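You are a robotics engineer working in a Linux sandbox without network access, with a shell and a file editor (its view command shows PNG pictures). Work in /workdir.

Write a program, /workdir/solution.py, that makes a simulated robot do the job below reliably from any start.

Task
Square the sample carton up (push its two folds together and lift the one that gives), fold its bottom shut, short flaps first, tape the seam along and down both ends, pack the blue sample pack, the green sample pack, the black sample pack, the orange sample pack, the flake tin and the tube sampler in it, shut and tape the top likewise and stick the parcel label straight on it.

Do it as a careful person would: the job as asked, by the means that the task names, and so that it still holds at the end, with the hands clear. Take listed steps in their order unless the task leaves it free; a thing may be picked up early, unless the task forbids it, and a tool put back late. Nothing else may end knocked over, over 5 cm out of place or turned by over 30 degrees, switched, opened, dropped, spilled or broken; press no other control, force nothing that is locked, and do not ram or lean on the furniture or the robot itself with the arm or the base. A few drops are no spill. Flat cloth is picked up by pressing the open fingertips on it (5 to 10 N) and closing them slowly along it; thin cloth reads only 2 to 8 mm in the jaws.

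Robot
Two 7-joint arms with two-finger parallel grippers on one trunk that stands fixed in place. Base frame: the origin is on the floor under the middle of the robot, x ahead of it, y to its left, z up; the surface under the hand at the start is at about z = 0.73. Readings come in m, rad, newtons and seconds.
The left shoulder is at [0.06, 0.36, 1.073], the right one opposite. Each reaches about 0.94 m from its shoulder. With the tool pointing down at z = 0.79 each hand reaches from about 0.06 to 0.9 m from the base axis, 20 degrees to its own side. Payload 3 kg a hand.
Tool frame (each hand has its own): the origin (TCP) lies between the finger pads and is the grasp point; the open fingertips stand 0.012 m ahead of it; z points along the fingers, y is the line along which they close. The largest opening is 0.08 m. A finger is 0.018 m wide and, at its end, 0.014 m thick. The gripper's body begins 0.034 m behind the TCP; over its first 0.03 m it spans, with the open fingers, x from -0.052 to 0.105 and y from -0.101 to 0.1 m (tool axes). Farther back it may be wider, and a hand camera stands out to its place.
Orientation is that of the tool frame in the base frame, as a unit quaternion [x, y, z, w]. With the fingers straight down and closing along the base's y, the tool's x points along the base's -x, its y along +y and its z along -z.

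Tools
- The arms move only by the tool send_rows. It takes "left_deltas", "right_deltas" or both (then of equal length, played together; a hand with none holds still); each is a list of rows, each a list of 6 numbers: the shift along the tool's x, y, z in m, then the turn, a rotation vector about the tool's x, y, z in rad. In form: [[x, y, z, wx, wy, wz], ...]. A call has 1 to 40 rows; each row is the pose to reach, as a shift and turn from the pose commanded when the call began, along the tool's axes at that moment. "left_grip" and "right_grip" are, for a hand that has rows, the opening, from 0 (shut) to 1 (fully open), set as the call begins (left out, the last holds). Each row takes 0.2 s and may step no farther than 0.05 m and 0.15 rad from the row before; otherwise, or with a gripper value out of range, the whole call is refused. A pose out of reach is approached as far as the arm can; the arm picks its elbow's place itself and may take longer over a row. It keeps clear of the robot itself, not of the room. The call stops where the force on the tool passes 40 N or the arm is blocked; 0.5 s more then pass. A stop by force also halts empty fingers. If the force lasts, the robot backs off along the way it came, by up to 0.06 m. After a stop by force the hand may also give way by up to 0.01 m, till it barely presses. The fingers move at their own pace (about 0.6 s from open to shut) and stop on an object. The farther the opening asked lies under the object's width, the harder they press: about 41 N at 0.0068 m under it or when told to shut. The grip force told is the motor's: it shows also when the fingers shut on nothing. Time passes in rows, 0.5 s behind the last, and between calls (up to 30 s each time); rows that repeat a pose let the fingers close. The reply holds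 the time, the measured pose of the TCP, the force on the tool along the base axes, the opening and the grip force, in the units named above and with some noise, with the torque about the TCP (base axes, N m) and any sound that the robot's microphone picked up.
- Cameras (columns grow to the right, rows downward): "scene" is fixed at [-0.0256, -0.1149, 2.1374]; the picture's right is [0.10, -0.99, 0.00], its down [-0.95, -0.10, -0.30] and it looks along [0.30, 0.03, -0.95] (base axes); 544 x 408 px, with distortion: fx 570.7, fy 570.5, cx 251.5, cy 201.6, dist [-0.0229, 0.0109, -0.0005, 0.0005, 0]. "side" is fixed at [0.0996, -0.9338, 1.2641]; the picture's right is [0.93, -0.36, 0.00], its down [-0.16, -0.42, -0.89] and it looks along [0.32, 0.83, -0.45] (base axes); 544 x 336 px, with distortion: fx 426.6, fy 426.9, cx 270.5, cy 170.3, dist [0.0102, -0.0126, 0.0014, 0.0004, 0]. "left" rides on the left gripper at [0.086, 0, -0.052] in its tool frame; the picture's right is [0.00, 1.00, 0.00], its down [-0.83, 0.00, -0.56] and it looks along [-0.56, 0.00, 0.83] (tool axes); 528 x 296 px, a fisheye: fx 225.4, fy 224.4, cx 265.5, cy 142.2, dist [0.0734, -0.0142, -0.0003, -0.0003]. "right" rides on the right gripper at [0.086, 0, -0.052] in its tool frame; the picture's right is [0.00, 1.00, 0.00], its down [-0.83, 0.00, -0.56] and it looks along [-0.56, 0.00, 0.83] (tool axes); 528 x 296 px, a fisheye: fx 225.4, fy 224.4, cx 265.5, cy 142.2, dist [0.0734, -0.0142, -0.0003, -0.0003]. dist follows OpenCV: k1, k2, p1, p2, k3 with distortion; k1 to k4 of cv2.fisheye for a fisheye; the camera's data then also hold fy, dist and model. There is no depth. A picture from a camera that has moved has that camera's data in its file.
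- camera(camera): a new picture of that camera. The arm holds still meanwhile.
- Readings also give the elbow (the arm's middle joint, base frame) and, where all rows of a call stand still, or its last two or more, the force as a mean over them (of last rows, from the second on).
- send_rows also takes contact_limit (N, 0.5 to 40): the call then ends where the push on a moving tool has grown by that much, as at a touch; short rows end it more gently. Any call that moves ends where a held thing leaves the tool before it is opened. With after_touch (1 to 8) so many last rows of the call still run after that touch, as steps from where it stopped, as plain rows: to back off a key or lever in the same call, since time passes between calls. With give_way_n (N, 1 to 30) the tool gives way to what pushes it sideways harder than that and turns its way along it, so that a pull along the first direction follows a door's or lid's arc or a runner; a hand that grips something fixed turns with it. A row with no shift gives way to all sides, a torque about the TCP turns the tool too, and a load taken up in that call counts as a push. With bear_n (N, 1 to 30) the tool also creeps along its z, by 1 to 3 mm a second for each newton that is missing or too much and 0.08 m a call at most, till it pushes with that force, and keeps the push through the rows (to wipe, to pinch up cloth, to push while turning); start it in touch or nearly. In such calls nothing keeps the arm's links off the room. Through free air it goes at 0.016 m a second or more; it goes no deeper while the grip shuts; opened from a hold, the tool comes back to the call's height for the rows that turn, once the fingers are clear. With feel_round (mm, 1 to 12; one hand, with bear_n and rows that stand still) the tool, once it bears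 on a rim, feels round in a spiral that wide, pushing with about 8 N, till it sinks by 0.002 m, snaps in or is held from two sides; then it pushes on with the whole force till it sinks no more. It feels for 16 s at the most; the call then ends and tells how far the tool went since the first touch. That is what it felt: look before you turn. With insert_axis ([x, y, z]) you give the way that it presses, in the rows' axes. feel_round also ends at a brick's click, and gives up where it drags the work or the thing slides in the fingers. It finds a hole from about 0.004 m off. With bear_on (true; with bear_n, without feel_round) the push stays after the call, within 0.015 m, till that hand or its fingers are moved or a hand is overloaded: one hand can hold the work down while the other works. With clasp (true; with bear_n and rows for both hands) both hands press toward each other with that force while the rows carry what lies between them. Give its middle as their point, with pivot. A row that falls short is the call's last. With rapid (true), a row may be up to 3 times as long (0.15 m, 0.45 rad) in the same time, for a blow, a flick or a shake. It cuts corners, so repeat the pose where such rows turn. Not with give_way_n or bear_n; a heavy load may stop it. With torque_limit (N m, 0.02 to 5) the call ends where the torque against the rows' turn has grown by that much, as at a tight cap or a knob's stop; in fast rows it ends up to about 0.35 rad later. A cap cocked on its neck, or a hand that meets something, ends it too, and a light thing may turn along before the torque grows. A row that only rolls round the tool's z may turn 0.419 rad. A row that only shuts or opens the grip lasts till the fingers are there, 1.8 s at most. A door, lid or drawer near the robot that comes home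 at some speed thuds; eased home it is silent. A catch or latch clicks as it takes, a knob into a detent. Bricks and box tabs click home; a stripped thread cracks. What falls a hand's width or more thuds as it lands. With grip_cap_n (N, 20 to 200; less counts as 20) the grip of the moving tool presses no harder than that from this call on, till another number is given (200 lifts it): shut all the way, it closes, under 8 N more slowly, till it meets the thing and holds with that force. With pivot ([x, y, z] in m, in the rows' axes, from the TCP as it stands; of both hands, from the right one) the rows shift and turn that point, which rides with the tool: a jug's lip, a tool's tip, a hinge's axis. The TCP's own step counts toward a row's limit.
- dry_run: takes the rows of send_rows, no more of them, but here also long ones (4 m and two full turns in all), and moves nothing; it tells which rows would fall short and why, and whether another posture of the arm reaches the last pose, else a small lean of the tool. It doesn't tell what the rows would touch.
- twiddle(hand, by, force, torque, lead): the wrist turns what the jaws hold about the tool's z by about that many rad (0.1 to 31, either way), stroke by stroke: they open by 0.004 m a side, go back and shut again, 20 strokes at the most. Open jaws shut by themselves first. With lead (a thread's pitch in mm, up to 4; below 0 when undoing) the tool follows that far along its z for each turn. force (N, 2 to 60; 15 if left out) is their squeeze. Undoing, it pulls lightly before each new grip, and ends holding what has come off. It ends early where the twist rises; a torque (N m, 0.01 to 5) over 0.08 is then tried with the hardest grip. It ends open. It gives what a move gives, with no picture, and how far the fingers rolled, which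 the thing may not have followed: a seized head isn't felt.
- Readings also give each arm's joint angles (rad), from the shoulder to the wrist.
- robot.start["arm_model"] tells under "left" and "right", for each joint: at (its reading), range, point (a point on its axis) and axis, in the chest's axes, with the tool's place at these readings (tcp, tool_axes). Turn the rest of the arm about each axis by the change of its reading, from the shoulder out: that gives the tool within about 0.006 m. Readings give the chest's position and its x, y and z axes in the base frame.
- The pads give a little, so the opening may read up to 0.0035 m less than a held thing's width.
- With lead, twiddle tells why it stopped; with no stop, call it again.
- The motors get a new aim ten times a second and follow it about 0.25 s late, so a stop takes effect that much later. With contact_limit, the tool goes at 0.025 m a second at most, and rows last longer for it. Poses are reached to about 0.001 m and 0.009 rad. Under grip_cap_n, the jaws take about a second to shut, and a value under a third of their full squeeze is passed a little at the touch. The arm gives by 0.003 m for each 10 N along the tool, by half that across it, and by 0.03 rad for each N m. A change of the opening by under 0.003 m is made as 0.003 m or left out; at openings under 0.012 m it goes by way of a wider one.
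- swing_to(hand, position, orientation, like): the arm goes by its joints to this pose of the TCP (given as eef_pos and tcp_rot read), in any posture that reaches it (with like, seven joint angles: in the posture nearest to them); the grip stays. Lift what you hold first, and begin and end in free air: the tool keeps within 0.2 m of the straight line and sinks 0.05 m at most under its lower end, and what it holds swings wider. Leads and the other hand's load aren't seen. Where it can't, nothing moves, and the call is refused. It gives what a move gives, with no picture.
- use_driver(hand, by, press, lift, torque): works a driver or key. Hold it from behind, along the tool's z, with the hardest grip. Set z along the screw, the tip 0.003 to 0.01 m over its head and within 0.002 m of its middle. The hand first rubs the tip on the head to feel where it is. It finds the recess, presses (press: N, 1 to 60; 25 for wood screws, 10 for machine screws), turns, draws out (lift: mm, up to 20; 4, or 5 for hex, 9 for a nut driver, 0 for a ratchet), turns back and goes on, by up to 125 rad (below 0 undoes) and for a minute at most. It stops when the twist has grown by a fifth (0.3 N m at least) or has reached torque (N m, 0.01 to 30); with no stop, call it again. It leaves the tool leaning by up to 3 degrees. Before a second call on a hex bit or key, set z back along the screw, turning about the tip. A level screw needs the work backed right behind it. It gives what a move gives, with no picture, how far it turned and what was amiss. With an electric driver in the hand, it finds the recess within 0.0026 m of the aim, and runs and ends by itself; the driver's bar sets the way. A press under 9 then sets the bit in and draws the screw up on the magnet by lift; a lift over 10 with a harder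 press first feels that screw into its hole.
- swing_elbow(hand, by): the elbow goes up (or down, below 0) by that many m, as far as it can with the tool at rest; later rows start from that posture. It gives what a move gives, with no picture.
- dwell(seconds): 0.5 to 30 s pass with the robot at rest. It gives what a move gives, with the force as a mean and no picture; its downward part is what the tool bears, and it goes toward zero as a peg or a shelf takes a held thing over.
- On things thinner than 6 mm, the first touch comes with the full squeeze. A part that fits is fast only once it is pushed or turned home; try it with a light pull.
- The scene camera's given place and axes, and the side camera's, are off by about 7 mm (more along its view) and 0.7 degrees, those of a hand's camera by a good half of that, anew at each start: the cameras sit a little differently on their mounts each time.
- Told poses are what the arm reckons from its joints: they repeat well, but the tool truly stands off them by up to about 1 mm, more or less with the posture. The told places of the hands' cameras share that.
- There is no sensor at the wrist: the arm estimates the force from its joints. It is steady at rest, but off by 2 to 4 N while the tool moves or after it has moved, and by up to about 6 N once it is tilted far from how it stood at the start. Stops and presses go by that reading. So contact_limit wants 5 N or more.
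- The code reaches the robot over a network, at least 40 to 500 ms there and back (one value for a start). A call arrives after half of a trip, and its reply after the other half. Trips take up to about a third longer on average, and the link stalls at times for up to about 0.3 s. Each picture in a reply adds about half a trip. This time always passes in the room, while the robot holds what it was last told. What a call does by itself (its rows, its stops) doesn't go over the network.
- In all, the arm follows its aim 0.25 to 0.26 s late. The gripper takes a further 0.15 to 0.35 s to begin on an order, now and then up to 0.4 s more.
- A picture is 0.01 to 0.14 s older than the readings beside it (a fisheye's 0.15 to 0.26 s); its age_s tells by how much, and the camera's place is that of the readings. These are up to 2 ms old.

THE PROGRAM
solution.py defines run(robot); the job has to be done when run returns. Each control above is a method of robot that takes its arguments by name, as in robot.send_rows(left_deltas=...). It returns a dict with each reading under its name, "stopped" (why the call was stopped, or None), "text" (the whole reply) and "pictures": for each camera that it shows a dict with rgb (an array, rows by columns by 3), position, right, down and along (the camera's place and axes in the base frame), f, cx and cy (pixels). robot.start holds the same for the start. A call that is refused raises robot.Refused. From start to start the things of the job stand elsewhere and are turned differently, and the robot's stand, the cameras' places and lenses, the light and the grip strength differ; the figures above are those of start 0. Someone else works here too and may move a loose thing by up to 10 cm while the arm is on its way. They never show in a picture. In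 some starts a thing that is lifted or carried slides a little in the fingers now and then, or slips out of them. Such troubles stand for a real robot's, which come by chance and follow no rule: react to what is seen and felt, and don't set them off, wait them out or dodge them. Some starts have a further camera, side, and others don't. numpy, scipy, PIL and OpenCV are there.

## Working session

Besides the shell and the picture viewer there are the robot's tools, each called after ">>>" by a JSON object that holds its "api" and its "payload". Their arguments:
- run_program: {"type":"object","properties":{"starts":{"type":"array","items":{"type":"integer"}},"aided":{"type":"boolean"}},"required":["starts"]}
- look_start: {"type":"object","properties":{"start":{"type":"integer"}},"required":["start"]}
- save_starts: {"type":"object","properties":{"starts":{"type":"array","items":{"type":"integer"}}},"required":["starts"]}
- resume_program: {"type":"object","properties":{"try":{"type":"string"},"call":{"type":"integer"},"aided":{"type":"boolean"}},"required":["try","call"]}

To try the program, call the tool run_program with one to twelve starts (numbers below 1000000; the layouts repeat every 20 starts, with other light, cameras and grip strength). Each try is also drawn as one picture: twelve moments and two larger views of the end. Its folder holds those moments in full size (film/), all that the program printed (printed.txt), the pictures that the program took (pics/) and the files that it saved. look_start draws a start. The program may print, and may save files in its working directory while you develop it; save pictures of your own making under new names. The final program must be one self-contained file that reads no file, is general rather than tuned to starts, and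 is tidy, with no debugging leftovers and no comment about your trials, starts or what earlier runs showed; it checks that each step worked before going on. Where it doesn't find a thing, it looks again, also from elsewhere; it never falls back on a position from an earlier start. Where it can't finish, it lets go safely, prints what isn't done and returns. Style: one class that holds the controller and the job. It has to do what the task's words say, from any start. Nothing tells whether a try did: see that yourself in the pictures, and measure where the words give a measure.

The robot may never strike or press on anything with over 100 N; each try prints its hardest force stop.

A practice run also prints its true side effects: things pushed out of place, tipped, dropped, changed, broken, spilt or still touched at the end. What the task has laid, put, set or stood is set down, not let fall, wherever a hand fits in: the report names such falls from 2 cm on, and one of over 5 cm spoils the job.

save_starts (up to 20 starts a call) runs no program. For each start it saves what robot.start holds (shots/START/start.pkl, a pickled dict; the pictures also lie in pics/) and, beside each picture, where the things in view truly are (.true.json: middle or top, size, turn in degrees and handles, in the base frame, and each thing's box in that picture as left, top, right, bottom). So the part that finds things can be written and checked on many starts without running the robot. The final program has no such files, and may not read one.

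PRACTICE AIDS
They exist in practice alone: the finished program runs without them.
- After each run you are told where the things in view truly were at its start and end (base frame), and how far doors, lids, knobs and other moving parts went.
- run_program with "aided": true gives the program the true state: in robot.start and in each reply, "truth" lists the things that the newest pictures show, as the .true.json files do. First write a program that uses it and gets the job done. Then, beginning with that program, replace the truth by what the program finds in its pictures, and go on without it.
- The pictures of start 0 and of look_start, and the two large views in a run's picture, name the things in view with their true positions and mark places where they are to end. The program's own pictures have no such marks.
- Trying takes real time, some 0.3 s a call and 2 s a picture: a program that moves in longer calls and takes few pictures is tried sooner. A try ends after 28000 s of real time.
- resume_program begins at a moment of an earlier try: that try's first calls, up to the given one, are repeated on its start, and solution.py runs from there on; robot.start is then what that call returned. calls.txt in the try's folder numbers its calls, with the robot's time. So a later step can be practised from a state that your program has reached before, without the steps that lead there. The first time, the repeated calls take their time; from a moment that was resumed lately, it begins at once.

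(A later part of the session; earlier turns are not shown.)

```bash
cd /workdir; cat src/p0b_ways.py
```

```text
def squaring_plan(lying, pusher, tilt):
    """One hand stands at the fold that stays. The other pushes the fold that gives, and lifts it on its arc.

    Both lean a little at first, to push on the layers of card that make the carton open. Later the steep wall
    slides along the body of the hand that stands, which moves the carton on.
    """
    root, along = vec(*lying[:2], TABLE), heading(lying[2])
    across, stop = np.cross(Z, along), -LENGTH / 2 - 0.013
    steps = [(LENGTH / 2 + WIDTH + 0.0145, height, 0, height, 1) for height in (0.12, 0.025, 0)]
    for angle in (2, 10, 20, 30, 40, 50, 60, 70, 80, 86, 93):
        sine, cosine = np.sin(np.radians(angle)), np.cos(np.radians(angle))
        hinge = stop + max(0.008, 0.052 + (CARD - 0.061 * cosine) / sine)
        press = np.interp(angle, (2, 30, 50, 65, 93), (0.008, 0.002, 0.002, 0.005, 0.003))
        height = WIDTH * (sine - 0.035) - np.interp(angle, (86, 93), (0, 0.032))
        steps.append((hinge + LENGTH + WIDTH * cosine + 0.009 + CARD * sine - press, height, press, 0, np.interp(angle, (20, 45), (1, 0))))
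    return {pusher: [at_tips(root + along * ahead + Z * (height + 0.0055), spin(across, -11 * part) @ lean(across, tilt * part, along))
                     for ahead, height, _, _, part in steps],
            OTHER[pusher]: [at_tips(root + along * (stop + press) + Z * (lift + 0.0025), lean(-along, 5 * part, -along))
                            for _, _, press, lift, part in steps]}


def beside(rim, out, points):
    """A hand at one side of the carton: its tips' distance from the middle, their height over the rim, its lean."""
    return [at_tips(rim + out * reach + Z * height, lean(out, tilt, out)) for reach, height, tilt in points]


def astride(rim, out, points):
    return {'left': beside(rim, out, points), 'right': beside(rim, -out, points)}


def spreading(half, count):
    """Points that bend a flap outward from within, by so many of the steps that lay it flat."""
    steps = ((-0.025, 0.11), (-0.025, 0.062), (0.01, 0.055), (0.035, 0.04), (0.05, 0.02), (0.055, 0), (0.05, -0.01))
    return [(half + reach, height, 20) for reach, height in steps[:count]]


def closing(half, outside, tilt):
    """Points that push a flap upright from outside and then fold it flat."""
    points = [(half + outside, 0.12, 0), (half + outside, 0.035, 0), (half + min(outside, 0.03), 0.045, 0)]
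    for angle, radius in ((0, 0.056), (15, 0.06), (30, 0.06), (45, 0.053), (60, 0.045), (75, 0.045), (94, 0.045)):
        sine, cosine = np.sin(np.radians(angle)), np.cos(np.radians(angle))
        points.append((half - radius * sine + 0.013 * cosine, 0.004 + radius * cosine + 0.006 * sine, min(angle, tilt)))
    return points


def long_flap_stages(rim, along, across, holder):
    """One hand, open, comes down on both short flaps while the other still keeps its own down by the hinge.

    That other hand then shuts the long flap at -across, and the holder the one on its own side.
    Each stage is a hand, its way, its opening and the length of its steps.
    """
    helper, closers = OTHER[holder], [beside(rim, across * side, closing(WIDTH / 2, 0.088, 35)) for side in (1, -1)]
    hold = [at_tips(rim + along * ahead + across * 0.035 + Z * height, frame(-Z, across))
            for ahead, height in ((0.03, 0.11), (0.014, 0.06), (0.012, 0.03), (0.006, 0))]
    return [(helper, beside(rim - across * 0.02, -along, [(0.098, 0.008, 40)]), 0.048, 0.01),
            (holder, beside(rim, along, [(0.095, 0.06, 15), (0.11, 0.12, 0)]) + hold[:2], 0.08, 0.04),
            (holder, hold[2:], 0.08, 0.008),
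            (helper, beside(rim, -along, [(0.13, 0.07, 40), (0.19, 0.12, 20)])
             + beside(rim, unit(-along - across), [(0.22, 0.12, 10)]) + closers[1][:2], 0.048, 0.04),
            (helper, closers[1][2:], 0.048, 0.008),
            (holder, [shifted(hold[-1], across * 0.01 + Z * 0.11)] + closers[0][:2], 0.048, 0.03),
            (holder, closers[0][2:], 0.048, 0.008)]


def folding_plan(rim, along, across, holder):
    """The chief poses of both hands from the short flaps to the long ones."""
    poses = {holder: beside(rim, along, [(0.074, 0, 15)])[0], OTHER[holder]: beside(rim, -along, [(0.074, 0, 15)])[0]}
    plan = {hand: [pose] for hand, pose in poses.items()}
    for hand, way, _, step in long_flap_stages(rim, along, across, holder):
        for poses[hand] in way[-1:] if step < 0.02 else way[-3::2]:
            plan = {each: plan[each] + [pose] for each, pose in poses.items()}
    return plan


def pressing(point, toward, tilt, camera):
    """A hand that comes down to press on a point, leaning to one side, with its camera on that side (1) or not (-1)."""
    return [at_tips(point + Z * height, lean(toward, tilt, toward * camera)) for height in (0.1, 0.012)]


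def stroke(rim, along, points):
    """The right hand with the tape gun: the roller's place along the seam, its height over the rim, the gun's pitch."""
    way = []
    for ahead, height, pitch in points:
        gun = spin(np.cross(Z, along), pitch) @ np.column_stack([along, Z, np.cross(along, Z)])
        way.append((rim + along * ahead + Z * height + gun @ (GRIP - ROLLER), gun @ frame(-Z, -X)))
    return way


def rolling(ahead, height, normal, pitch, force=7):
    """The point of a stroke at which the roller presses on a face of the shut carton. The wrist gives across the gun."""
    out, soft = heading(normal)[:2], heading(80 - pitch)[:2]
    return *(vec(ahead, height) + out * (0.0125 - 0.00025 * force) - soft * (soft @ out) * 0.00115 * force), pitch


def far_end_plan(rim, along, turn, tilt, camera):
    return {'left': pressing(rim - along * 0.075, spin(Z, turn) @ along, tilt, camera)[1:] * 3,
            'right': stroke(rim, along, ((0.145, -0.06, 89), (0.131, 0.01, 85), (0.09, 0.013, 76)))}


def near_end_plan(rim, along, turn, tilt, camera):
    point = rim + along * 0.07 + np.cross(Z, along) * 0.03
    return {'left': pressing(point, spin(Z, turn) @ along, tilt, camera)[1:] * 3,
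            'right': stroke(rim, along, ((-0.09, 0.013, 45), (-0.14, -0.06, 42), (-0.131, -0.06, 51)))}


def clasp_pose(point, out, up, tilt):
    """A hand whose open fingertips stand on the wall that faces out, leaning about their edge toward up."""
    axes = frame(-out * np.cos(np.radians(tilt)) - up * np.sin(np.radians(tilt)), -up)
    edge = 0.009 * np.sign(tilt)
    return point + up * edge - axes @ vec(-edge, 0, TIP), axes


def turn_over_plan(foot, along, quarter, midway):
    """Both hands clasp the carton between two walls, swing it round to the azimuth midway, roll it over and swing back."""
    half, depth = (vec(LENGTH, WIDTH) / 2 + CARD)[::-1 if quarter % 180 else 1]
    azimuth = bearing(along) + quarter
    swing = wrap(midway - azimuth)
    steps = [(0, CLASP, 0), (0, CLASP + 0.02, 0)]
    for angle in range(0, 181, 15):
        cosine, sine = np.cos(np.radians(angle)), np.sin(np.radians(angle))
        lowest = max(CLASP * cosine, (CLASP - WALL - FLAP) * cosine) + depth * sine
        steps.append((angle, max(lowest + 0.02, 0.19 * min(angle, 180 - angle, 60) / 60), swing))
    steps += [(180, WALL + FLAP - CLASP + lift, 0) for lift in (0.025, CARD)]
    return {hand: [clasp_pose(foot + Z * height + heading(azimuth + turn) * half * side, heading(azimuth + turn) * side,
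                              spin(heading(azimuth + turn), angle) @ Z, 35 * np.clip((90 - angle) / 70, -1, 1))
                   for angle, height, turn in steps] for hand, side in zip(HANDS, (1, -1))}


def stand_up_plan(lying, foot, along, hand, slant, camera, flip):
    """A hand pinches the lying carton by its upper bottom flap, tips it upright and sets it down at foot."""
    run = heading(lying[2])
    axis, corner = np.cross(Z, run), np.radians(lying[3])
    middle = vec(*lying[:2], TABLE + CARD) + (run * np.cos(corner) + Z * np.sin(corner)) * WIDTH / 2
    tip = 2 * middle - vec(*lying[:2], TABLE + CARD / 2) - axis * (WALL / 2 + FLAP)
    pinch = (tip + axis * 0.013, frame(spin(Z, slant) @ axis, run * camera))
    yaw = wrap(bearing(along) - lying[2] + flip)
    way = [shifted(pinch, -axis * 0.035 + Z * 0.1), shifted(pinch, -axis * 0.035), pinch]
    for tipped, height, part in ((0, 0.11, 0), (30, 0.17, 0), (60, 0.19, 0.2), (90, 0.18, 0.5), (90, 0.16, 1), (90, 0.1315, 1)):
        place = middle + (foot - middle) * part
        way.append(carried(pinch, middle, spin(Z, yaw * part) @ spin(run, -tipped), vec(*place[:2], TABLE + height) - middle))
    return {hand: way}


def grasp_axes(camera):
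    """A hand over one of the goods, its camera raised so far that it clears the carton's wall later."""
    return lean(-camera, 15, camera)


def packing_way(floor, out, camera, size, level):
    """A hand lowers a thing on the stack at one end of the carton, leaning so that it clears that end."""
    tilt = spin(np.cross(out, Z), 18 if level < 0.04 else 10)
    place = floor + out * 0.012 + Z * (level + 0.004) + tilt @ (out * size[1] / 2 + Z * (size[2] - BITE))
    pose = at_tips(place, tilt @ grasp_axes(camera))
    return [shifted(pose, -out * 0.015 + Z * (0.22 - level)), shifted(pose, -out * 0.005 + Z * 0.025), pose]
```

```bash
cd /workdir; cat src/p1_move.py
```

```text
class Packer:
    """The controller of the two arms, and the job that they do."""

    def __init__(self, robot):
        self.robot = robot
        self.reading = dict(robot.start)
        self.aim = {hand: self.pose(hand) for hand in HANDS}
        chest, axes = np.array(robot.start['chest position']), np.array(robot.start['chest axes'])
        self.arms = {hand: dict(at=np.array(model['at']), range=np.array(model['range']),
                                point=chest + model['point'] @ axes, axis=unit(model['axis'] @ axes),
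                                tcp=chest + model['tcp'] @ axes, tool=(model['tool_axes'] @ axes).T)
                     for hand, model in robot.start['arm_model'].items() if hand in HANDS}
        self.mount = {hand: np.zeros(6) for hand in HANDS}
        self.table_hue = {}
        self.things = {'table': level_block(0.6, 0, 0, TABLE - 0.1, (2, 3, 0.1))[None]}
        self.places = {}

    # ------------------------------------------------------------------ readings

    def pose(self, hand):
        return vec(*self.reading[hand + '_eef_pos']), Rotation.from_quat(self.reading[hand + '_tcp_rot']).as_matrix()

    def force(self, hand):
        return vec(*self.reading[hand + '_ft_force'])

    def opening(self, hand):
        return self.reading[hand + '_opening']

    def joints(self, hand):
        return vec(*self.reading[hand + '_joint angles'])

    def call(self, control, **arguments):
        reply = getattr(self.robot, control)(**arguments)
        self.reading.update(reply)
        return reply

    # ------------------------------------------------------------------ planning

    def forward(self, hand, postures):
        """For each posture: the tool's place and axes, and a point on each joint's axis with that axis."""
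        arm = self.arms[hand]
        turn, shift, points, lines = np.tile(np.eye(3), (len(postures), 1, 1)), np.zeros((len(postures), 3)), [], []
        for point, axis, angle in zip(arm['point'], arm['axis'], (postures - arm['at']).T[..., None, None]):
            cross = np.cross(np.eye(3), axis)
            points.append(turn @ point + shift)
            lines.append(turn @ axis)
            turn = turn @ (np.eye(3) + np.sin(angle) * cross + (1 - np.cos(angle)) * (cross @ cross))
            shift = points[-1] - turn @ point
        return turn @ arm['tcp'] + shift, turn @ arm['tool'], np.stack(points, 1), np.stack(lines, 1)

    def solve(self, hand, places, axes, postures, rounds):
        """Postures near the given ones that reach the poses with the elbow up, and their room to the joints' ends."""
        low, high = self.arms[hand]['range'].T
        for remaining in range(rounds, 0, -1):
            at, turned, points, lines = self.forward(hand, postures)
            miss = np.c_[places - at, 0.15 * np.cross(turned, axes, axis=1).sum(2)]
            slopes = np.concatenate([np.cross(lines, at[:, None] - points), 0.3 * lines], 2)
            ease = -0.3 * ((2 * postures - low - high) / (high - low)) ** 7
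            ease[:, :3] += np.cross(lines[:, :3], points[:, 3:4] - points[:, :3])[..., 2]
            ease *= remaining > 3
            rest = miss[..., None] - slopes.transpose(0, 2, 1) @ ease[..., None]
            change = ease + (slopes @ np.linalg.solve(slopes.transpose(0, 2, 1) @ slopes + 1e-4 * np.eye(6), rest))[..., 0]
            change *= np.minimum(1, 0.4 / (np.abs(change).max(1, keepdims=True) + 1e-9))
            postures = np.clip(postures + change, low, high)
        reached = (np.linalg.norm(miss, axis=1) < 0.002) & ((turned * axes).sum((1, 2)) > 2.9)
        return postures, np.where(reached, np.minimum(postures - low, high - postures).min(1), -1)

    def balls(self, hand, postures):
        """Middles of the balls that fill the hand and the arm; the last is the elbow."""
        at, turned, points, lines = self.forward(hand, postures)
        forearm = lines[:, 4] * np.sign(((points[:, 4] - points[:, 3]) * lines[:, 4]).sum(1, keepdims=True))
        links = [points[:, 5] - forearm * back - lines[:, 5] * inward * OUTWARD[hand][1] for back, inward, _ in ARM_BALLS]
        links += [points[:, 2] * 0.6 + points[:, 1] * 0.4, points[:, 3]]
        return np.concatenate([at[:, None] + HAND_BALLS[:, :3] @ turned.transpose(0, 2, 1), np.stack(links, 1)], 1)

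    def clearance(self, points):
        """How far each point is from the nearest of the things that stand around."""
        blocks = np.concatenate(list(self.things.values()))
        beyond = np.abs(np.einsum('bij,...bj->...bi', blocks[:, 1:4], points[..., None, :] - blocks[:, 0])) - blocks[:, 4]
        return np.linalg.norm(np.maximum(beyond, 0), axis=-1).min(-1)

    def rate(self, hand, ways, seeds=SEEDS):
        """For each way of a hand: how much room it leaves, the posture to begin in, and the track of the balls."""
        postures, room, firsts, tracks = np.tile(seeds, (len(ways), 1)), np.inf, None, []
        for poses in zip(*ways):
            places, axes = (np.repeat(part, len(seeds), 0) for part in zip(*poses))
            postures, slack = self.solve(hand, places, axes, postures, 12 if tracks else 30)
            firsts = postures if firsts is None else firsts
            tracks.append(self.balls(hand, postures))
            gap = (self.clearance(tracks[-1]) - RADII).min(1)
            room = np.minimum.reduce([room + 0 * gap, np.where(slack < 0.02, -2, slack / 0.3), gap / 0.03 + 0.3,
                                      (tracks[-1][:, -1, 2] - 1.05) / 0.1])
        effort = np.abs(firsts - self.joints(hand)).sum(1)
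        best = (np.minimum(room, 1) - 0.01 * effort).reshape(len(ways), -1).argmax(1) + np.arange(len(ways)) * len(seeds)
        return np.minimum(room[best], 1), firsts[best], np.array(tracks)[:, best]

    def rate_plans(self, plans, from_here=False, alone=False):
        """The room that each plan, a way for one hand or both, leaves to joints' ends, things and the other arm."""
        rooms, postures = [], {}
        tracks = {hand: self.balls(hand, self.joints(hand)[None])[None] for hand in HANDS}
        for hand in plans[0]:
            seeds = self.joints(hand)[None] if from_here else SEEDS
            room, postures[hand], tracks[hand] = self.rate(hand, [plan[hand] for plan in plans], seeds)
            rooms.append(room)
        if not alone or len(postures) == 2:
            for left, right in zip(*np.broadcast_arrays(tracks['left'], tracks['right'])):
                gaps = np.linalg.norm(left[:, :, None] - right[:, None], axis=3) - RADII - RADII[:, None]
                rooms.append(gaps.min((1, 2)) / 0.03 + 0.5)
        return np.min(rooms, 0), postures

    def choose(self, build, variants, alone=True, enough=0.8):
        """The variant whose plan leaves most room; of those that leave enough, one of the first."""
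        variants = list(variants)
        plans, room = [build(*variant) for variant in variants], np.full(len(variants), -2.0)
        for batch in np.array_split(np.arange(len(plans)), 1 + len(plans) // 32):
            for hands in {frozenset(plans[index]) for index in batch}:
                alike = [index for index in batch if set(plans[index]) == hands]
                room[alike] = self.rate_plans([plans[index] for index in alike], alone=alone)[0]
            if room.max() >= enough:
                break
        best = (np.minimum(room, enough) - 0.1 * np.linspace(0, 1, len(room))).argmax()
        self.note('choose', variants[best], room[best], room.max())
        if room[best] < -0.5:
            raise RuntimeError('it is out of reach')
        return variants[best]

    # ------------------------------------------------------------------ moving

    def move(self, plan, grip=None, step=0.045, turn=0.14, rest=0, **options):
        """Take one hand or both through their poses. Tells whether a touch ended it."""
        rows = filled({hand: [self.aim[hand], *way] + [way[-1]] * rest for hand, way in plan.items()}, step, turn)
        grips = grip if isinstance(grip, dict) else dict.fromkeys(plan, grip)
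        options.update({hand + '_grip': float(width / 0.08) for hand, width in grips.items() if width is not None})
        for first in range(0, len(rows[next(iter(plan))]), 40):
            for hand, way in portion(rows, first, first + 40).items():
                place, axes = self.aim[hand]
                options[hand + '_deltas'] = [np.r_[(p - place) @ axes, rotvec(axes.T @ a)].tolist() for p, a in way]
            reply = self.call('send_rows', **options)
            short = 'out of reach' in reply['text']
            for hand, way in portion(rows, first, first + 40).items():
                self.aim[hand] = self.pose(hand) if short or reply['stopped'] or 'bear_n' in options else way[-1]
            if 'as much as was asked' in (reply['stopped'] or ''):
                return True
            if short or reply['stopped']:
                raise RuntimeError(reply['stopped'] or 'a pose was out of reach')
        return False

    def shift(self, hand, by, **options):
        return self.move({hand: [shifted(self.aim[hand], by)]}, **options)

    def squeeze(self, hand, width):
        self.move({hand: [self.aim[hand]]}, grip=width, rest=5)
        return self.opening(hand)

    def bear(self, hand, force, within=0.022):
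        """Press along the fingers with this force, on what must lie so near, and go on doing so."""
        start = self.aim[hand][0]
        self.move({hand: [self.aim[hand]]}, rest=11, bear_n=force, bear_on=True)
        if np.linalg.norm(self.aim[hand][0] - start) > within:
            raise RuntimeError('the carton was not under the hand')

    def swing(self, hand, pose, posture):
        self.call('swing_to', hand=hand, position=pose[0].tolist(), like=posture.tolist(),
                  orientation=Rotation.from_matrix(pose[1]).as_quat().tolist())
        self.aim[hand] = self.pose(hand)

    def glide(self, plan, grip=None):
        """Go straight to where a plan begins, if all of it can be done from there."""
        route = filled({hand: [self.aim[hand], way[0]] for hand, way in plan.items()}, 0.08, 0.3)
        rest = filled(plan, 0.2, 0.5)
        best = self.rate_plans([plan], alone=True)[0][0]
        if self.rate_plans([{hand: route[hand] + rest[hand] for hand in plan}], from_here=True)[0][0] < min(0.4, best - 0.1):
            return False
        self.move(route, grip)
        return True

    def rise(self, hand):
        place, axes = self.aim[hand]
        if place[2] < CLEAR - 0.02:
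            self.glide({hand: [(vec(*place[:2], CLEAR), axes)]})

    def park(self, hand):
        home = {hand: [(vec(0.42, 0, 1.1) + OUTWARD[hand] * 0.5, frame(-Z, -X))]}
        if np.linalg.norm(self.aim[hand][0] - home[hand][0][0]) > 0.02:
            self.rise(hand)
            if not self.glide(home):
                self.swing(hand, home[hand][0], self.rate_plans([home])[1][hand][0])

    def approach(self, plan, grip=None, holding=()):
        """Bring the hands through free air to where a plan begins. Hands that are holding stay."""
        if not self.glide(plan, grip):
            idle = [hand for hand in HANDS if hand not in plan and hand not in holding]
            for hand in idle + list(plan)[1:]:
                self.park(hand)
            if not (idle and self.glide(plan, grip)):
                for hand, way in plan.items():
                    high = vec(*way[0][0][:2], max(way[0][0][2], CLEAR))
                    ways = [[(high + OUTWARD[hand] * aside, way[0][1]), *way] for aside in (0.1, 0)]
                    room, postures, _ = self.rate(hand, ways)
                    pick = int(room[0] < min(room[1], 0.3))
                    self.rise(hand)
                    self.swing(hand, ways[pick][0], postures[pick])
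                self.move(portion(plan, 0, 1), grip)
        self.aim.update({hand: self.pose(hand) for hand in plan})
```

```bash
cd /workdir; cat src/p4_job.py src/p5_station.py
```

```text
    # ------------------------------------------------------------------ surveying

    def survey(self):
        """Find the flat carton, fit the hand cameras' seats on its outline, and find what stands around it."""
        for ahead in (0.47, 0.38, 0.58):
            self.approach({hand: [(vec(ahead, 0, 1.23) + OUTWARD[hand] * 0.22, grasp_axes(-X))] for hand in HANDS}, 0.08)
            above = [self.picture(hand) for hand in HANDS]
            guess = self.find_flat_carton(above, vec(ahead + 0.08, -0.05), 0.3)
            if guess is not None:
                middle = vec(*guess[:2], TABLE) + heading(guess[2]) * WIDTH / 2
                views = self.look({hand: middle + OUTWARD[hand] * 0.27 for hand in HANDS}, [(180, 180), (150, 210)], 0, 0.3)
                views += self.look(dict.fromkeys(HANDS, middle), [(100, 265), (125, 235)], 0, 0.42)
                self.lying, share = self.fit(views, self.brown, lying_carton, guess, (0.02, 0.02, 5, 0.01),
                                             (9, 6, 4, 3, 2, 2), calibrate=True)
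                self.note('flat', self.lying, share, self.mount)
                self.places = {'board': self.find_board(above[:1] + views[:1], middle + Y * 0.3),
                               'gun': self.find_gun(views[1::2], middle - Y * 0.25, 0.2),
                               'label': self.find_label(above[1:] + views[1:2], middle - Y * 0.42, 0.2)}
                if share > 0.6 and all(place is not None for place in self.places.values()):
                    self.places['leaflet'] = self.find_leaflet(above, vec(self.places['board'][0] + 0.225, middle[1] + 0.05))
                    self.note(self.places)
                    return self.mark_things()
        raise RuntimeError('the things of the job were not all found')

    def mark_things(self):
        """Put blocks round the things that the arms have to keep clear of."""
        gun, label = self.places['gun'], self.places['label']
        self.things.update(
            board=flat_blocks(TABLE, (*BOARD[:2], 0.04))(*self.places['board']),
            gun=np.array([level_block(*gun[:2], gun[2] + turn, TABLE, (0.102, 0.06, 0.055)) for turn in (0, 60, 120)]
                         + [level_block(*(gun - spin(Z, gun[2]) @ (0.04, 0.026, 0))[:2], gun[2], TABLE, (0.3, 0.04, 0.045))]),
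            feeder=flat_blocks(TABLE, (0.14, 0.12, FEEDER))(*(label + heading(label[2]) * 0.02)),
            leaflet=leaflet_blocks(*self.places['leaflet'], 0.15))

    def view_carton(self, shape, guess, spread):
        """Look at the carton from both sides, and from others if it is not made out. Gives the shape's values."""
        sides = [(120, 240), (90, 270), (150, 210), (60, 300)]
        for attempt in range(3):
            middle = shape(*guess)[:, 0].mean(0)
            views = self.look(dict.fromkeys(HANDS, middle), sides[attempt:], 0, 0.38 + 0.03 * attempt)
            values = self.refit(views, self.brown, shape, guess, spread, 0.45, reaches=(10, 6, 4, 3, 2))
            if values is not None:
                return values
        raise RuntimeError('the carton was not found')

    # ------------------------------------------------------------------ setting the carton up

    def make_room(self):
        """Slide the flat carton, if need be, till the fingers fit in at both folds. Tells which hand pushes, and its tilt."""
        outline = [(ahead, aside, 0.02) for ahead, half in ((-0.137, 0.045), (0.298, 0.016), (0.262, 0.13), (-0.112, 0.13))
                   for aside in np.linspace(-half, half, 9)]
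        for _ in range(3):
            root, axes = vec(*self.lying[:2], TABLE), spin(Z, self.lying[2])
            shifts = sorted(product(np.r_[-0.01:0.02:0.005, 0.02:0.09:0.02], np.arange(-4, 5) * 0.015, [0]), key=np.linalg.norm)
            gaps = self.clearance(root + (np.array(shifts)[:, None] + outline) @ axes.T).min(1)
            shifts = [axes @ shift for shift, gap in zip(shifts, gaps) if gap > 0.001 + 0.002 * any(np.round(shift, 4))]
            shift, *pushing = self.choose(
                lambda by, *rest: {hand: way[2::4] for hand, way in squaring_plan(self.lying + np.r_[by, 0], *rest).items()},
                product(shifts, HANDS[::-1], (12, -12)), enough=0.25)
            if np.linalg.norm(shift) < 0.001:
                return pushing
            self.drag(root + axes @ (WIDTH / 2, 0, 0.008), shift)
            self.lying = self.view_carton(lying_carton, self.lying + np.r_[shift, 0], (0.01, 0.01, 4, 0.01))
        raise RuntimeError('there is no room at the folds')

    def drag(self, point, shift):
        def build(hand, turn):
            return {hand: pressing(point, heading(turn), 0, 1) + pressing(point + shift, heading(turn), 0, 1)[1:]}

        (hand, way), = build(*self.choose(build, product(HANDS, (180, 90, 270)))).items()
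        self.approach({hand: way}, 0.08)
        self.move({hand: way[1:2]})
        self.bear(hand, 8)
        self.shift(hand, shift, step=0.008, bear_n=8)
        self.shift(hand, Z * 0.05)

    def square_up(self):
        """Push the folds together, lift the one that gives, and bend the creases on till the carton stays square."""
        pusher, tilt = self.make_room()
        root, along = vec(*self.lying[:2], TABLE), heading(self.lying[2])
        stop, plan = OTHER[pusher], squaring_plan(self.lying, pusher, tilt)
        self.approach(plan, {pusher: 0, stop: 0.064})
        self.move(portion(plan, 1, 2), rest=1)
        if self.move(portion(plan, 2, 3), step=0.006, contact_limit=7):
            raise RuntimeError('something lies beside a fold')
        self.move(portion(plan, 3, 4), step=0.004, rest=1)
        self.move(portion(plan, 4), step=0.008)
        self.bear(pusher, 24)
        top = shifted((self.aim[pusher][0], frame(-Z, -along)), -along * 0.125)
        top[0][2] = TABLE + WIDTH + 2 * CARD + TIP
        self.move({stop: [shifted(self.aim[stop], -along * 0.015), shifted(top, Z * 0.03 - along * 0.19), shifted(top, Z * 0.03)]})
        self.move({stop: [shifted(top, Z * 0.003)]}, step=0.01)
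        self.bear(stop, 22)
        self.move({pusher: [shifted(self.aim[pusher], Z * 0.01 + along * 0.01), shifted(self.aim[pusher], Z * 0.12 + along * 0.06)]})
        self.lying[:2] += along[:2] * ((top[0] - root) @ along + 0.014)
        self.overbend(stop, 99)

    def overbend(self, hand, corner):
        """With the fingertips on the upper wall, bend the carton on as far as it goes, and let it spring back."""
        def way(angles, lifts):
            return [shifted(start, (along * np.cos(angle) + Z * np.sin(angle) - slant) * WIDTH + Z * lift)
                    for angle, lift in zip(np.radians(angles), lifts)]

        start, along = self.aim[hand], heading(self.lying[2])
        slant = along * np.cos(np.radians(corner)) + Z * np.sin(np.radians(corner))
        self.move({hand: way(np.linspace(corner, 135, 6), np.linspace(0, 0.001, 6))}, step=0.008)
        self.call('dwell', seconds=10)
        self.move({hand: way((128, 120, 110, 100, 100), (0.002, 0.004, 0.007, 0.01, 0.06))}, step=0.01)
        self.lying = self.view_carton(lying_carton, vec(*self.lying[:3], 90), (0.01, 0.01, 4, 8))

    def stand_up(self):
        """Stand the squared carton on its top flaps where every later step is within reach."""
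        foot, along = self.choose_station(self.lying)
        self.note('station', foot, bearing(along))
        (hand, way), = stand_up_plan(self.lying, foot, along, *self.choose(
            lambda *pinch: stand_up_plan(self.lying, foot, along, *pinch), PINCHES)).items()
        self.approach({hand: way}, 0.032)
        self.move({hand: way[1:2]})
        self.move({hand: way[2:3]}, step=0.015, rest=1)
        if self.squeeze(hand, 0) < 0.001:
            raise RuntimeError('the flap was not caught')
        self.move({hand: way[3:-1]}, step=0.025, turn=0.1)
        self.move({hand: way[-1:]}, step=0.008, rest=1)
        self.squeeze(hand, 0.032)
        self.shift(hand, -self.aim[hand][1][:, 2] * 0.05)
        self.rim_height, self.standing = HIGH_RIM, vec(*foot[:2], bearing(along), 90, 0, 0, 0, 0)
        self.see_carton()

    # ------------------------------------------------------------------ folding

    def carton_shape(self, *values):
        return standing_carton(self.rim_height, *values)

    def carton_axes(self):
        """The middle of the standing carton's rim, and the directions along and across its seam."""
        along = heading(self.standing[2])
        return vec(*self.standing[:2], TABLE + self.rim_height), along, np.cross(Z, along)

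    def see_carton(self, flaps=None):
        guess = self.standing if flaps is None else np.r_[self.standing[:4], flaps]
        self.standing = self.view_carton(self.carton_shape, guess, (0.01, 0.01, 4, 3, 10, 10, 10, 10))
        return self.carton_axes()

    def work_astride(self, out, points, seconds):
        """Both hands go through the points on either side of the carton, the left at out, and stay so long."""
        plan = astride(self.carton_axes()[0], out, points)
        self.approach(plan, 0.048)
        self.move(portion(plan, 1, 2), step=0.02)
        self.move(portion(plan, 2), step=0.008)
        self.call('dwell', seconds=seconds)

    def spread(self, out, half, count):
        """Bend two facing flaps outward, so that they stay out of the way."""
        rim, points = self.carton_axes()[0], spreading(half, count)
        side, = self.choose(lambda sign: astride(rim, out * sign, points), zip((1, -1)))
        self.work_astride(out * side, points, 1)
        self.move(astride(rim, out * side, [(points[-1][0], 0.13, 20)]), step=0.03)

    def spread_long_flaps(self):
        self.spread(self.carton_axes()[2], WIDTH / 2, 7)
        self.see_carton([-52, self.standing[5], -52, self.standing[7]])

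    def fold(self):
        """Fold the short flaps in, and the long ones over them."""
        rim, along, across = self.carton_axes()
        end, side, holder = self.choose(lambda end, side, holder: folding_plan(rim, along * end, across * side, holder), FOLDS)
        along, across, bottom = along * end, across * side, self.rim_height == HIGH_RIM
        left_end = along * OUTWARD[holder][1]
        points = closing(LENGTH / 2, 0.028 if bottom else 0.058, 15) + [(0.074, -0.028 if bottom else -0.008, 15)]
        self.work_astride(left_end, points, 8)
        self.move(astride(rim, left_end, [(0.085, 0.005, 25)]), step=0.01)
        for hand, way, grip, step in long_flap_stages(rim, along, across, holder):
            self.move({hand: way}, grip, step)
        self.call('dwell', seconds=10)
        self.move(astride(rim, across * OUTWARD[holder][1], [(0.05, 0.05, 30), (0.1, 0.14, 30)]), step=0.02)
        self.see_carton([45, 90, 45, 90])


    def choose_station(self, lying):
        """Where the carton is to stand and how it is turned, so that every later step is within reach."""
        def stages(foot, along):
            across, rims = np.cross(Z, along), (foot + Z * LOW_RIM, foot + Z * HIGH_RIM)
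            yield [{'right': far_end_plan(rims[0], along, 180, 12, 1)['right'] + near_end_plan(rims[0], along, 90, 25, 1)['right']}]
            yield [folding_plan(rims[1], along * end, across * side, holder) for end, side, holder in FOLDS]
            yield [turn_over_plan(foot, along, *clasp) for clasp in CLASPS]
            for rim in rims:
                points = spreading(WIDTH / 2, 7)[::6] + closing(WIDTH / 2, 0.088, 30)[1::8]
                yield [astride(rim, across * side, points) for side in (1, -1)]
                yield [far_end_plan(rim, along, *hold) for hold in FAR_END_HOLDS]
                yield [near_end_plan(rim, along, *hold) for hold in NEAR_END_HOLDS]
            for side in (1, -1):
                yield [{'left': packing_way(foot + Z * 2 * CARD, along * side, across * other, PACK, 0)} for other in (1, -1)]
            yield [stand_up_plan(lying, foot, along, *pinch) for pinch in PINCHES if pinch[0] == 'right']

        board, gun = self.places['board'], self.places['gun']
        feet = [vec(x, y, TABLE) for x in board[0] + np.arange(-0.075, 0.07, 0.025) for y in np.arange(board[1] - 0.25, gun[1] + 0.2, -0.025)]
        ring = np.array([heading(angle) * 0.147 + Z * 0.035 for angle in range(0, 360, 10)])
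        stations = [(foot, heading(yaw)) for foot in feet if self.clearance(foot + ring).min() > 0.005 for yaw in range(-10, 111, 10)]
        plans, room, log = [stages(*station) for station in stations], np.ones(len(stations)), []
        kept = np.arange(len(stations))
        while (options := [next(plans[index], None) for index in kept])[0]:
            rooms = self.rate_plans(sum(options, []), alone=True)[0].reshape(len(kept), -1).max(1)
            room[kept] = np.minimum(room[kept], rooms) + 0.02 * rooms
            log.append(dict(zip(kept, rooms)))
            kept = kept[np.argsort(-room[kept])][:max(8, int(min(len(kept) * 0.6, (room[kept] > 0.1).sum())))]
        self.note('stations', len(stations), np.array([l[kept[0]] for l in log]).round(1))
        self.log = [(stations[k][0][:2], round(bearing(stations[k][1])), [l[k] for l in log]) for k in kept], len(stations)
        return stations[kept[0]]
```

```bash
cd /workdir; cat src/p2_see.py src/p3_find.py
```

```text
    # ------------------------------------------------------------------ seeing

    def read_picture(self, name, picture):
        """A picture with its colours told from the table top's, and a mask of what is free to see."""
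        rgb = cv2.GaussianBlur(picture['rgb'].astype(np.float32), (0, 0), 0.6)
        log = np.log(rgb + 8)
        hue = np.dstack([log[..., 0] - log[..., 1], log[..., 2] - log[..., 1]])
        rows, columns = np.indices(hue.shape[:2])
        free = np.ones(hue.shape[:2], bool)
        if name in HANDS:
            aside, below = np.abs(columns - picture['cx']), rows - picture['cy']
            fingers = (below > 0.26 * picture['f']) & (aside > (self.opening(name) - 0.01) * 4.8 * picture['f'])
            free = ~fingers & (np.hypot(aside, below) < 1.12 * picture['f'])
        green = free & (np.abs(hue - (-0.16, -0.11)) < (0.11, 0.13)).all(2) & (rgb[..., 1] > 45)
        if green.mean() > 0.06 or name not in self.table_hue:
            self.table_hue[name] = np.median(hue[green], 0) if green.any() else vec(-0.16, -0.11)
        level = np.median(rgb[..., 1][green]) if green.any() else 110
        return dict(picture, name=name, free=free, hue=(hue - self.table_hue[name]).astype(np.float32),
                    light=log[..., 1] - np.float32(np.log(level + 8)))

    def camera_pose(self, view, mount=None):
        """A camera's place and axes, put right by what is known of how it sits on its mount."""
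        mount = self.mount.get(view['name'], np.zeros(6)) if mount is None else mount
        axes = np.column_stack([view['right'], view['down'], view['along']])
        return view['position'] + axes @ mount[:3], axes @ Rotation.from_rotvec(mount[3:]).as_matrix()

    def project(self, view, points, mount=None):
        eye, axes = self.camera_pose(view, mount)
        x, y, z = np.moveaxis((points - eye) @ axes, -1, 0)
        k = view['dist']
        if view.get('model') == 'fisheye':
            radius = np.hypot(x, y) + 1e-12
            angle = np.minimum(np.arctan2(radius, z), 1.5)
            scale = angle * np.polyval([*k[3::-1], 1], angle ** 2) / radius
        else:
            z = np.maximum(z, 0.01)
            scale = np.polyval([k[1], k[0], 1], (x * x + y * y) / z ** 2) / z
        return np.stack([view['cx'] + view['f'] * x * scale, view['cy'] + view['fy'] * y * scale], -1)

    @staticmethod
    def sample(image, pixels):
        flat = pixels.reshape(-1, pixels.shape[-2], 2).astype(np.float32)
        values = cv2.remap(image.astype(np.float32), flat, None, cv2.INTER_LINEAR)
        return values.reshape(pixels.shape[:-1] + image.shape[2:])

    def values_at(self, views, measure, points):
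        """A measure of the pictures at points in the room, and whether any picture shows them."""
        total = seen = 0
        for view in views:
            pixels = self.project(view, points)
            free = self.sample(view['free'], pixels) > 0.99
            total, seen = total + free * self.sample(measure(view), pixels), seen + free
        return total / np.maximum(seen, 1), seen > 0

    @staticmethod
    def hued(view, hue, spread):
        return np.exp(-((view['hue'] - np.float32(hue)) ** 2).sum(2) / (2 * spread ** 2))

    def brown(self, view):
        """1 on card, wood and all that is redder, 0 on the table top."""
        return np.clip(view['hue'] @ vec(*CARD_HUE) / (vec(*CARD_HUE) ** 2).sum(), 0, 1.2)

    def search(self, views, measure, height, size, around, reach, yaws, step=0.003, rim=0.012):
        """The place and turn at which a level rectangle holds most of a measure, and its rim least."""
        span = np.arange(0, reach + np.hypot(*size[:2]) / 2 + rim, step)
        span = np.r_[-span[:0:-1], span]
        grid = np.stack(np.broadcast_arrays(around[0] + span, around[1] + span[:, None], height), -1)
        values, seen = self.values_at(views, measure, grid)
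        layers = np.dstack([values * seen, seen]).astype(np.float32)
        inner = tuple(2 * int(s / step / 2) + 1 for s in size[:2])
        outer = tuple(n + 2 * int(round(rim / step)) for n in inner)
        middle, best = len(span) // 2, (-np.inf, None)
        for yaw in yaws:
            turned = cv2.warpAffine(layers, cv2.getRotationMatrix2D((middle, middle), yaw, 1), layers.shape[:2])
            inside = cv2.boxFilter(turned, -1, inner, normalize=False)
            border = cv2.boxFilter(turned, -1, outer, normalize=False) - inside
            score = inside[..., 0] / np.prod(inner) - border[..., 0] / np.maximum(border[..., 1], 1)
            score[np.hypot(span, span[:, None]) > reach] = -np.inf
            row, column = np.unravel_index(score.argmax(), score.shape)
            if score[row, column] > best[0]:
                place = around[:2] + (heading(yaw) * span[column] + heading(yaw + 90) * span[row])[:2]
                best = (score[row, column], vec(*place, yaw))
        return best

    def outline_points(self, view, blocks, mount, spacing):
        """Points on the blocks' outline in a view: block, place in it, pixel, and the way out there."""
        owners, places, runs = [], [], []
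        for owner, halves in enumerate(blocks[:, 4]):
            for axis in np.flatnonzero(halves > spacing / 2):
                count = int(2 * halves[axis] / spacing)
                edge = [(t, a, b) for t in (2 * np.arange(count) + 1) / count - 1 for a in (-1, 1) for b in (-1, 1)]
                places.append(np.roll(edge, axis, 1))
                owners += [owner] * len(edge)
                runs += [blocks[owner, 1 + axis]] * len(edge)
        owners, places, runs = np.array(owners), np.vstack(places), np.array(runs)
        points = self.block_points(blocks, owners, places)
        eye = self.camera_pose(view, mount)[0]
        aside = np.cross(unit(points - eye), runs)
        slanted = np.linalg.norm(aside, axis=1) > 0.3
        aside = unit(aside + 1e-9)
        one, other = (meets(eye, points + aside * gap - eye, blocks) for gap in (0.0002, -0.0002))
        aside *= np.where(one, -1, 1)[:, None]
        keep = slanted & (one != other) & ~meets(eye, points + aside * 0.007 - eye, blocks)
        pixels, ahead, beside = (self.project(view, (points + shift)[keep], mount)
                                 for shift in (0, runs * 0.001, aside * 0.001))
        out = unit(ahead - pixels + 1e-12) @ [[0, 1], [-1, 0]]
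        out *= np.sign(((beside - pixels) * out).sum(1, keepdims=True))
        return owners[keep], places[keep], pixels, out

    @staticmethod
    def block_points(blocks, owners, places):
        return blocks[owners, 0] + np.einsum('ni,nij->nj', places * blocks[owners, 4], blocks[owners, 1:4])

    def edge_offsets(self, view, image, pixels, out, reach):
        """How far out from each pixel the image steps down, how high the step is, and if it can be seen."""
        offsets = np.arange(-reach - 2, reach + 2.01, 0.5)
        lines = pixels[:, None] + offsets[:, None] * out[:, None]
        sideways = (out @ [[0, 1], [-1, 0]])[:, None]
        profile, bright = (np.mean([self.sample(layer, lines + sideways * s) for s in (-1.2, 0, 1.2)], 0)
                           for layer in (image, np.exp(view['light'])))
        free = self.sample(view['free'], lines).min(1) > 0.99
        steps, sharp = (sum(line[:, 4 - k:-4 - k] - line[:, 4 + k:len(offsets) - 4 + k] for k in (1, 2, 3, 4)) / 4
                        for line in (profile, profile * bright))
        offsets = offsets[4:-4]
        peak = (steps * np.exp(-(offsets / reach) ** 2 / 2)).argmax(1)
        near = np.abs(offsets - offsets[peak, None]) < 1.6
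        # Hue alone puts an edge too far toward its darker side; weighted by brightness it does not.
        weights = near * (np.maximum(sharp - 0.6 * (sharp * near).max(1, keepdims=True), 0) + 1e-6)
        return weights @ offsets / weights.sum(1), (steps * near).max(1), free

    def fit(self, views, measure, shape, start, spread, reaches=(8, 5, 3, 2), spacing=0.008, calibrate=False):
        """Fit the outline of shape(*values) to the edges of a measure of the pictures.

        Gives the values, and the share of the outline in view that lies on such an edge.
        With calibrate, the cameras' seats on their mounts are fitted too.
        """
        names = sorted({view['name'] for view in views})
        count = len(start)
        prior = np.concatenate([start] + [np.zeros(6) if calibrate else self.mount[name] for name in names])
        spread = np.r_[spread, [0.003, 0.003, 0.007, 0.006, 0.006, 0.006] * len(names) * calibrate]
        values, images, share = prior.copy(), [measure(view) for view in views], 0

        def mount(view, trial):
            return trial[count:].reshape(-1, 6)[names.index(view['name'])]

        for reach in reaches:
            blocks, found, shown = shape(*values[:count]), [], 0
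            for view, image in zip(views, images):
                owners, places, pixels, out = self.outline_points(view, blocks, mount(view, values), spacing)
                if len(owners):
                    offsets, heights, free = self.edge_offsets(view, image, pixels, out, reach)
                    good = free & (heights > 0.2)
                    shown += free.sum()
                    found.append((view, owners[good], places[good], (pixels + offsets[:, None] * out)[good], out[good]))
            if sum(len(entry[1]) for entry in found) < 6:
                return values[:count], 0

            def misses(trial):
                blocks = shape(*trial[:count])
                return np.concatenate([((self.project(view, self.block_points(blocks, owners, places), mount(view, trial))
                                         - edge) * out).sum(1) for view, owners, places, edge, out in found])

            miss = misses(values)
            nudges = np.eye(len(spread), len(values)) * spread[:, None] * 0.01
            slopes = np.column_stack([misses(values + nudge) - miss for nudge in nudges]) * 100
            away, change = (values - prior)[:len(spread)] / spread, np.zeros(len(spread))
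            for width in np.geomspace(reach, max(reach / 5, 0.5), 6):
                weighted = slopes.T / (1 + ((miss + slopes @ change) / width) ** 2) ** 2
                change = -np.linalg.solve(weighted @ slopes + np.eye(len(spread)), weighted @ miss + away)
            values[:len(spread)] += change * spread
            share = (np.abs(miss + slopes @ change) < 1.2).sum() / max(shown, 1)
        if calibrate:
            self.mount.update(zip(names, values[count:].reshape(-1, 6)))
        return values[:count], share


    def seek(self, views, measure, shape, start, reach, turns, step=0.01):
        """Shift and turn shape(x, y, yaw, ...) to where a measure is highest within its outline and lowest without."""
        span = np.arange(-reach, reach + 1e-6, step)
        shifts = np.array([(x, y, 0) for x in span for y in span if np.hypot(x, y) <= reach + 1e-6])
        scores = np.zeros((len(turns), len(shifts)))
        for view, (row, turn) in product(views, enumerate(turns)):
            blocks = shape(*start[:2], start[2] + turn, *start[3:])
            owners, places, _, out = self.outline_points(view, blocks, None, 0.025)
            if len(owners):
                pixels = self.project(view, self.block_points(blocks, owners, places) + shifts[:, None])
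                for gap in (-6, -2.5, 2.5, 6):
                    free = self.sample(view['free'], pixels + out * gap) * self.sample(view['free'], pixels - out * gap)
                    scores[row] -= np.sign(gap) * (free * self.sample(measure(view), pixels + out * gap)).mean(1)
        row, column = np.unravel_index(scores.argmax(), scores.shape)
        return start + np.r_[shifts[column, :2], turns[row], np.zeros(len(start) - 3)]

    # ------------------------------------------------------------------ finding things

    def foreign(self, view):
        """1 on whatever has neither the table top's colour nor that of wood and card."""
        return 1 - np.maximum(self.hued(view, CARD_HUE, 0.13), self.hued(view, (0, 0), 0.07))

    def red(self, view):
        return np.clip((view['hue'][..., 0] - 0.45) / 0.3, 0, 1) * np.clip((view['hue'][..., 1] + 0.35) / 0.2, 0, 1)

    def white(self, view):
        return np.clip(view['light'] / 0.4, 0, 1.2) * self.hued(view, WHITE_HUE, 0.2)

    def goods_colour(self, view, hue):
        if hue is None:
            return np.clip(-(view['light'] + 0.35) / 0.4, 0, 1) * self.hued(view, WHITE_HUE, 0.17)
        if hue == WHITE_HUE:
            return self.white(view)
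        size = np.linalg.norm(hue)
        along, aside = view['hue'] @ (vec(*hue) / size), view['hue'] @ (vec(-hue[1], hue[0]) / size)
        least = max(vec(*CARD_HUE) @ hue / size + 0.05, 0.1)
        return np.clip((along - least) / 0.15, 0, 1) * np.exp(-(aside / 0.2) ** 2 / 2)

    def picture(self, hand):
        return self.read_picture(hand, self.call('camera', camera=hand)['pictures'][hand])

    def look(self, targets, azimuths, tilt, distance, holding=()):
        """Views of a target for each hand that has one, from the first side that is well within reach."""
        def build(*sides):
            return {hand: [viewpoint(targets[hand], side, tilt, distance)] for hand, side in zip(targets, sides)}

        self.approach(build(*self.choose(build, azimuths, alone=not holding)), 0.08, holding)
        return [self.picture(hand) for hand in targets]

    def find_flat_carton(self, views, around, reach):
        """Middle of the lower long wall and the turn toward the fold that gives, or None."""
        size = (LENGTH + WIDTH + CARD, WALL + 2 * FLAP)
        score, (x, y, yaw) = self.search(views, self.brown, TABLE + 0.008, size, around, reach, range(0, 180, 3), 0.005, 0.015)
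        if score < 0.45:
            return None
        # The slit between the upper flaps lies nearer to the fold that stays.
        slits = np.array([[[vec(x, y, TABLE + 0.008) + spin(Z, yaw + turn) @ (along, across, 0)
                            for across in np.r_[-0.12:-0.06:0.005, 0.06:0.12:0.005]]
                           for along in np.arange(-0.05, -0.02, 0.001)] for turn in (0, 180)])
        light = self.values_at(views, lambda view: view['light'], slits)[0].mean(2)
        yaw += 180 * (light.min(1) - np.median(light, 1)).argmin()
        return vec(*(vec(x, y, 0) - heading(yaw) * WIDTH / 2)[:2], wrap(yaw), 2)

    def refit(self, views, measure, shape, guess, spread, least, **options):
        """Fit a shape where it is expected and, if it is not there, wherever it may have been moved. None if nowhere."""
        values, share = self.fit(views, measure, shape, guess, spread, **options)
        if share < least + 0.15:
            moved = self.seek(views, measure, shape, guess, 0.13, range(-24, 25, 6))
            values, share = max((values, share), self.fit(views, measure, shape, moved, spread, **options), key=lambda f: f[1])
        self.note('refit', values, share)
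        return values if share > least else None

    def find_board(self, views, around):
        def covered(view):
            return 1 - self.hued(view, (0, 0), 0.1)

        guess = self.search(views, covered, TABLE + BOARD[2], BOARD, around, 0.15, range(0, 180, 3), 0.005, 0.015)[1]
        return self.fit(views, covered, flat_blocks(TABLE, BOARD), guess, (0.005, 0.005, 3), (5, 3, 2))[0]

    def find_goods(self, views, item, around, reach, foot=TABLE + BOARD[2]):
        """Place and turn of one of the goods, or None."""
        name, size, hue = item

        def colour(view):
            return self.goods_colour(view, hue) + self.red(view) * {'flake tin': -2, 'tube sampler': 2}.get(name, 0)

        score, guess = self.search(views, lambda view: (self.foreign(view) + colour(view)) / 2,
                                   foot + size[2], size, around, reach, range(0, 180, 5), rim=0.009)
        place, share = self.fit(views, self.foreign, flat_blocks(foot, size), guess, (0.005, 0.005, 4), (4, 3, 2), 0.005)
        self.note(name, place, score, share)
        return place if score > 0.3 and share > 0.4 else None

    def find_gun(self, views, around, reach):
        """Place of the red disc on the tape gun's roll and the gun's turn, or None."""
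        score, guess = self.search(views, self.red, GUN_LEVEL + 0.023, (0.055, 0.055), around, reach, (0,), rim=0.02)
        guess = self.seek(views, self.red, gun_blocks, guess, 0.005, range(-180, 180, 6), 0.005)
        place, share = self.fit(views, self.red, gun_blocks, guess, (0.01, 0.01, 5), (6, 4, 3, 2), 0.006)
        self.note('gun', place, score, share)
        return place if score > 0.4 and share > 0.4 else None

    def find_label(self, views, around, reach):
        """Place of the label's middle on its feeder and its turn, or None."""
        score, guess = self.search(views, self.white, TABLE + FEEDER, LABEL, around, reach, range(-45, 46, 3))
        place, share = self.fit(views, self.white, flat_blocks(TABLE + FEEDER, (*LABEL, 0.0004)), guess,
                                (0.005, 0.005, 4), (4, 3, 2), 0.005)
        self.note('label', place, score, share)
        return place if score > 0.4 and share > 0.4 else None

    def find_leaflet(self, views, around):
        guess = self.seek(views, self.white, leaflet_blocks, vec(*around[:2], 0), 0.15, range(-20, 21, 4), 0.0125)
        return self.fit(views, self.white, leaflet_blocks, guess, (0.02, 0.02, 5), (6, 4, 3), 0.015)[0]

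    def note(self, *items):
        pass
```

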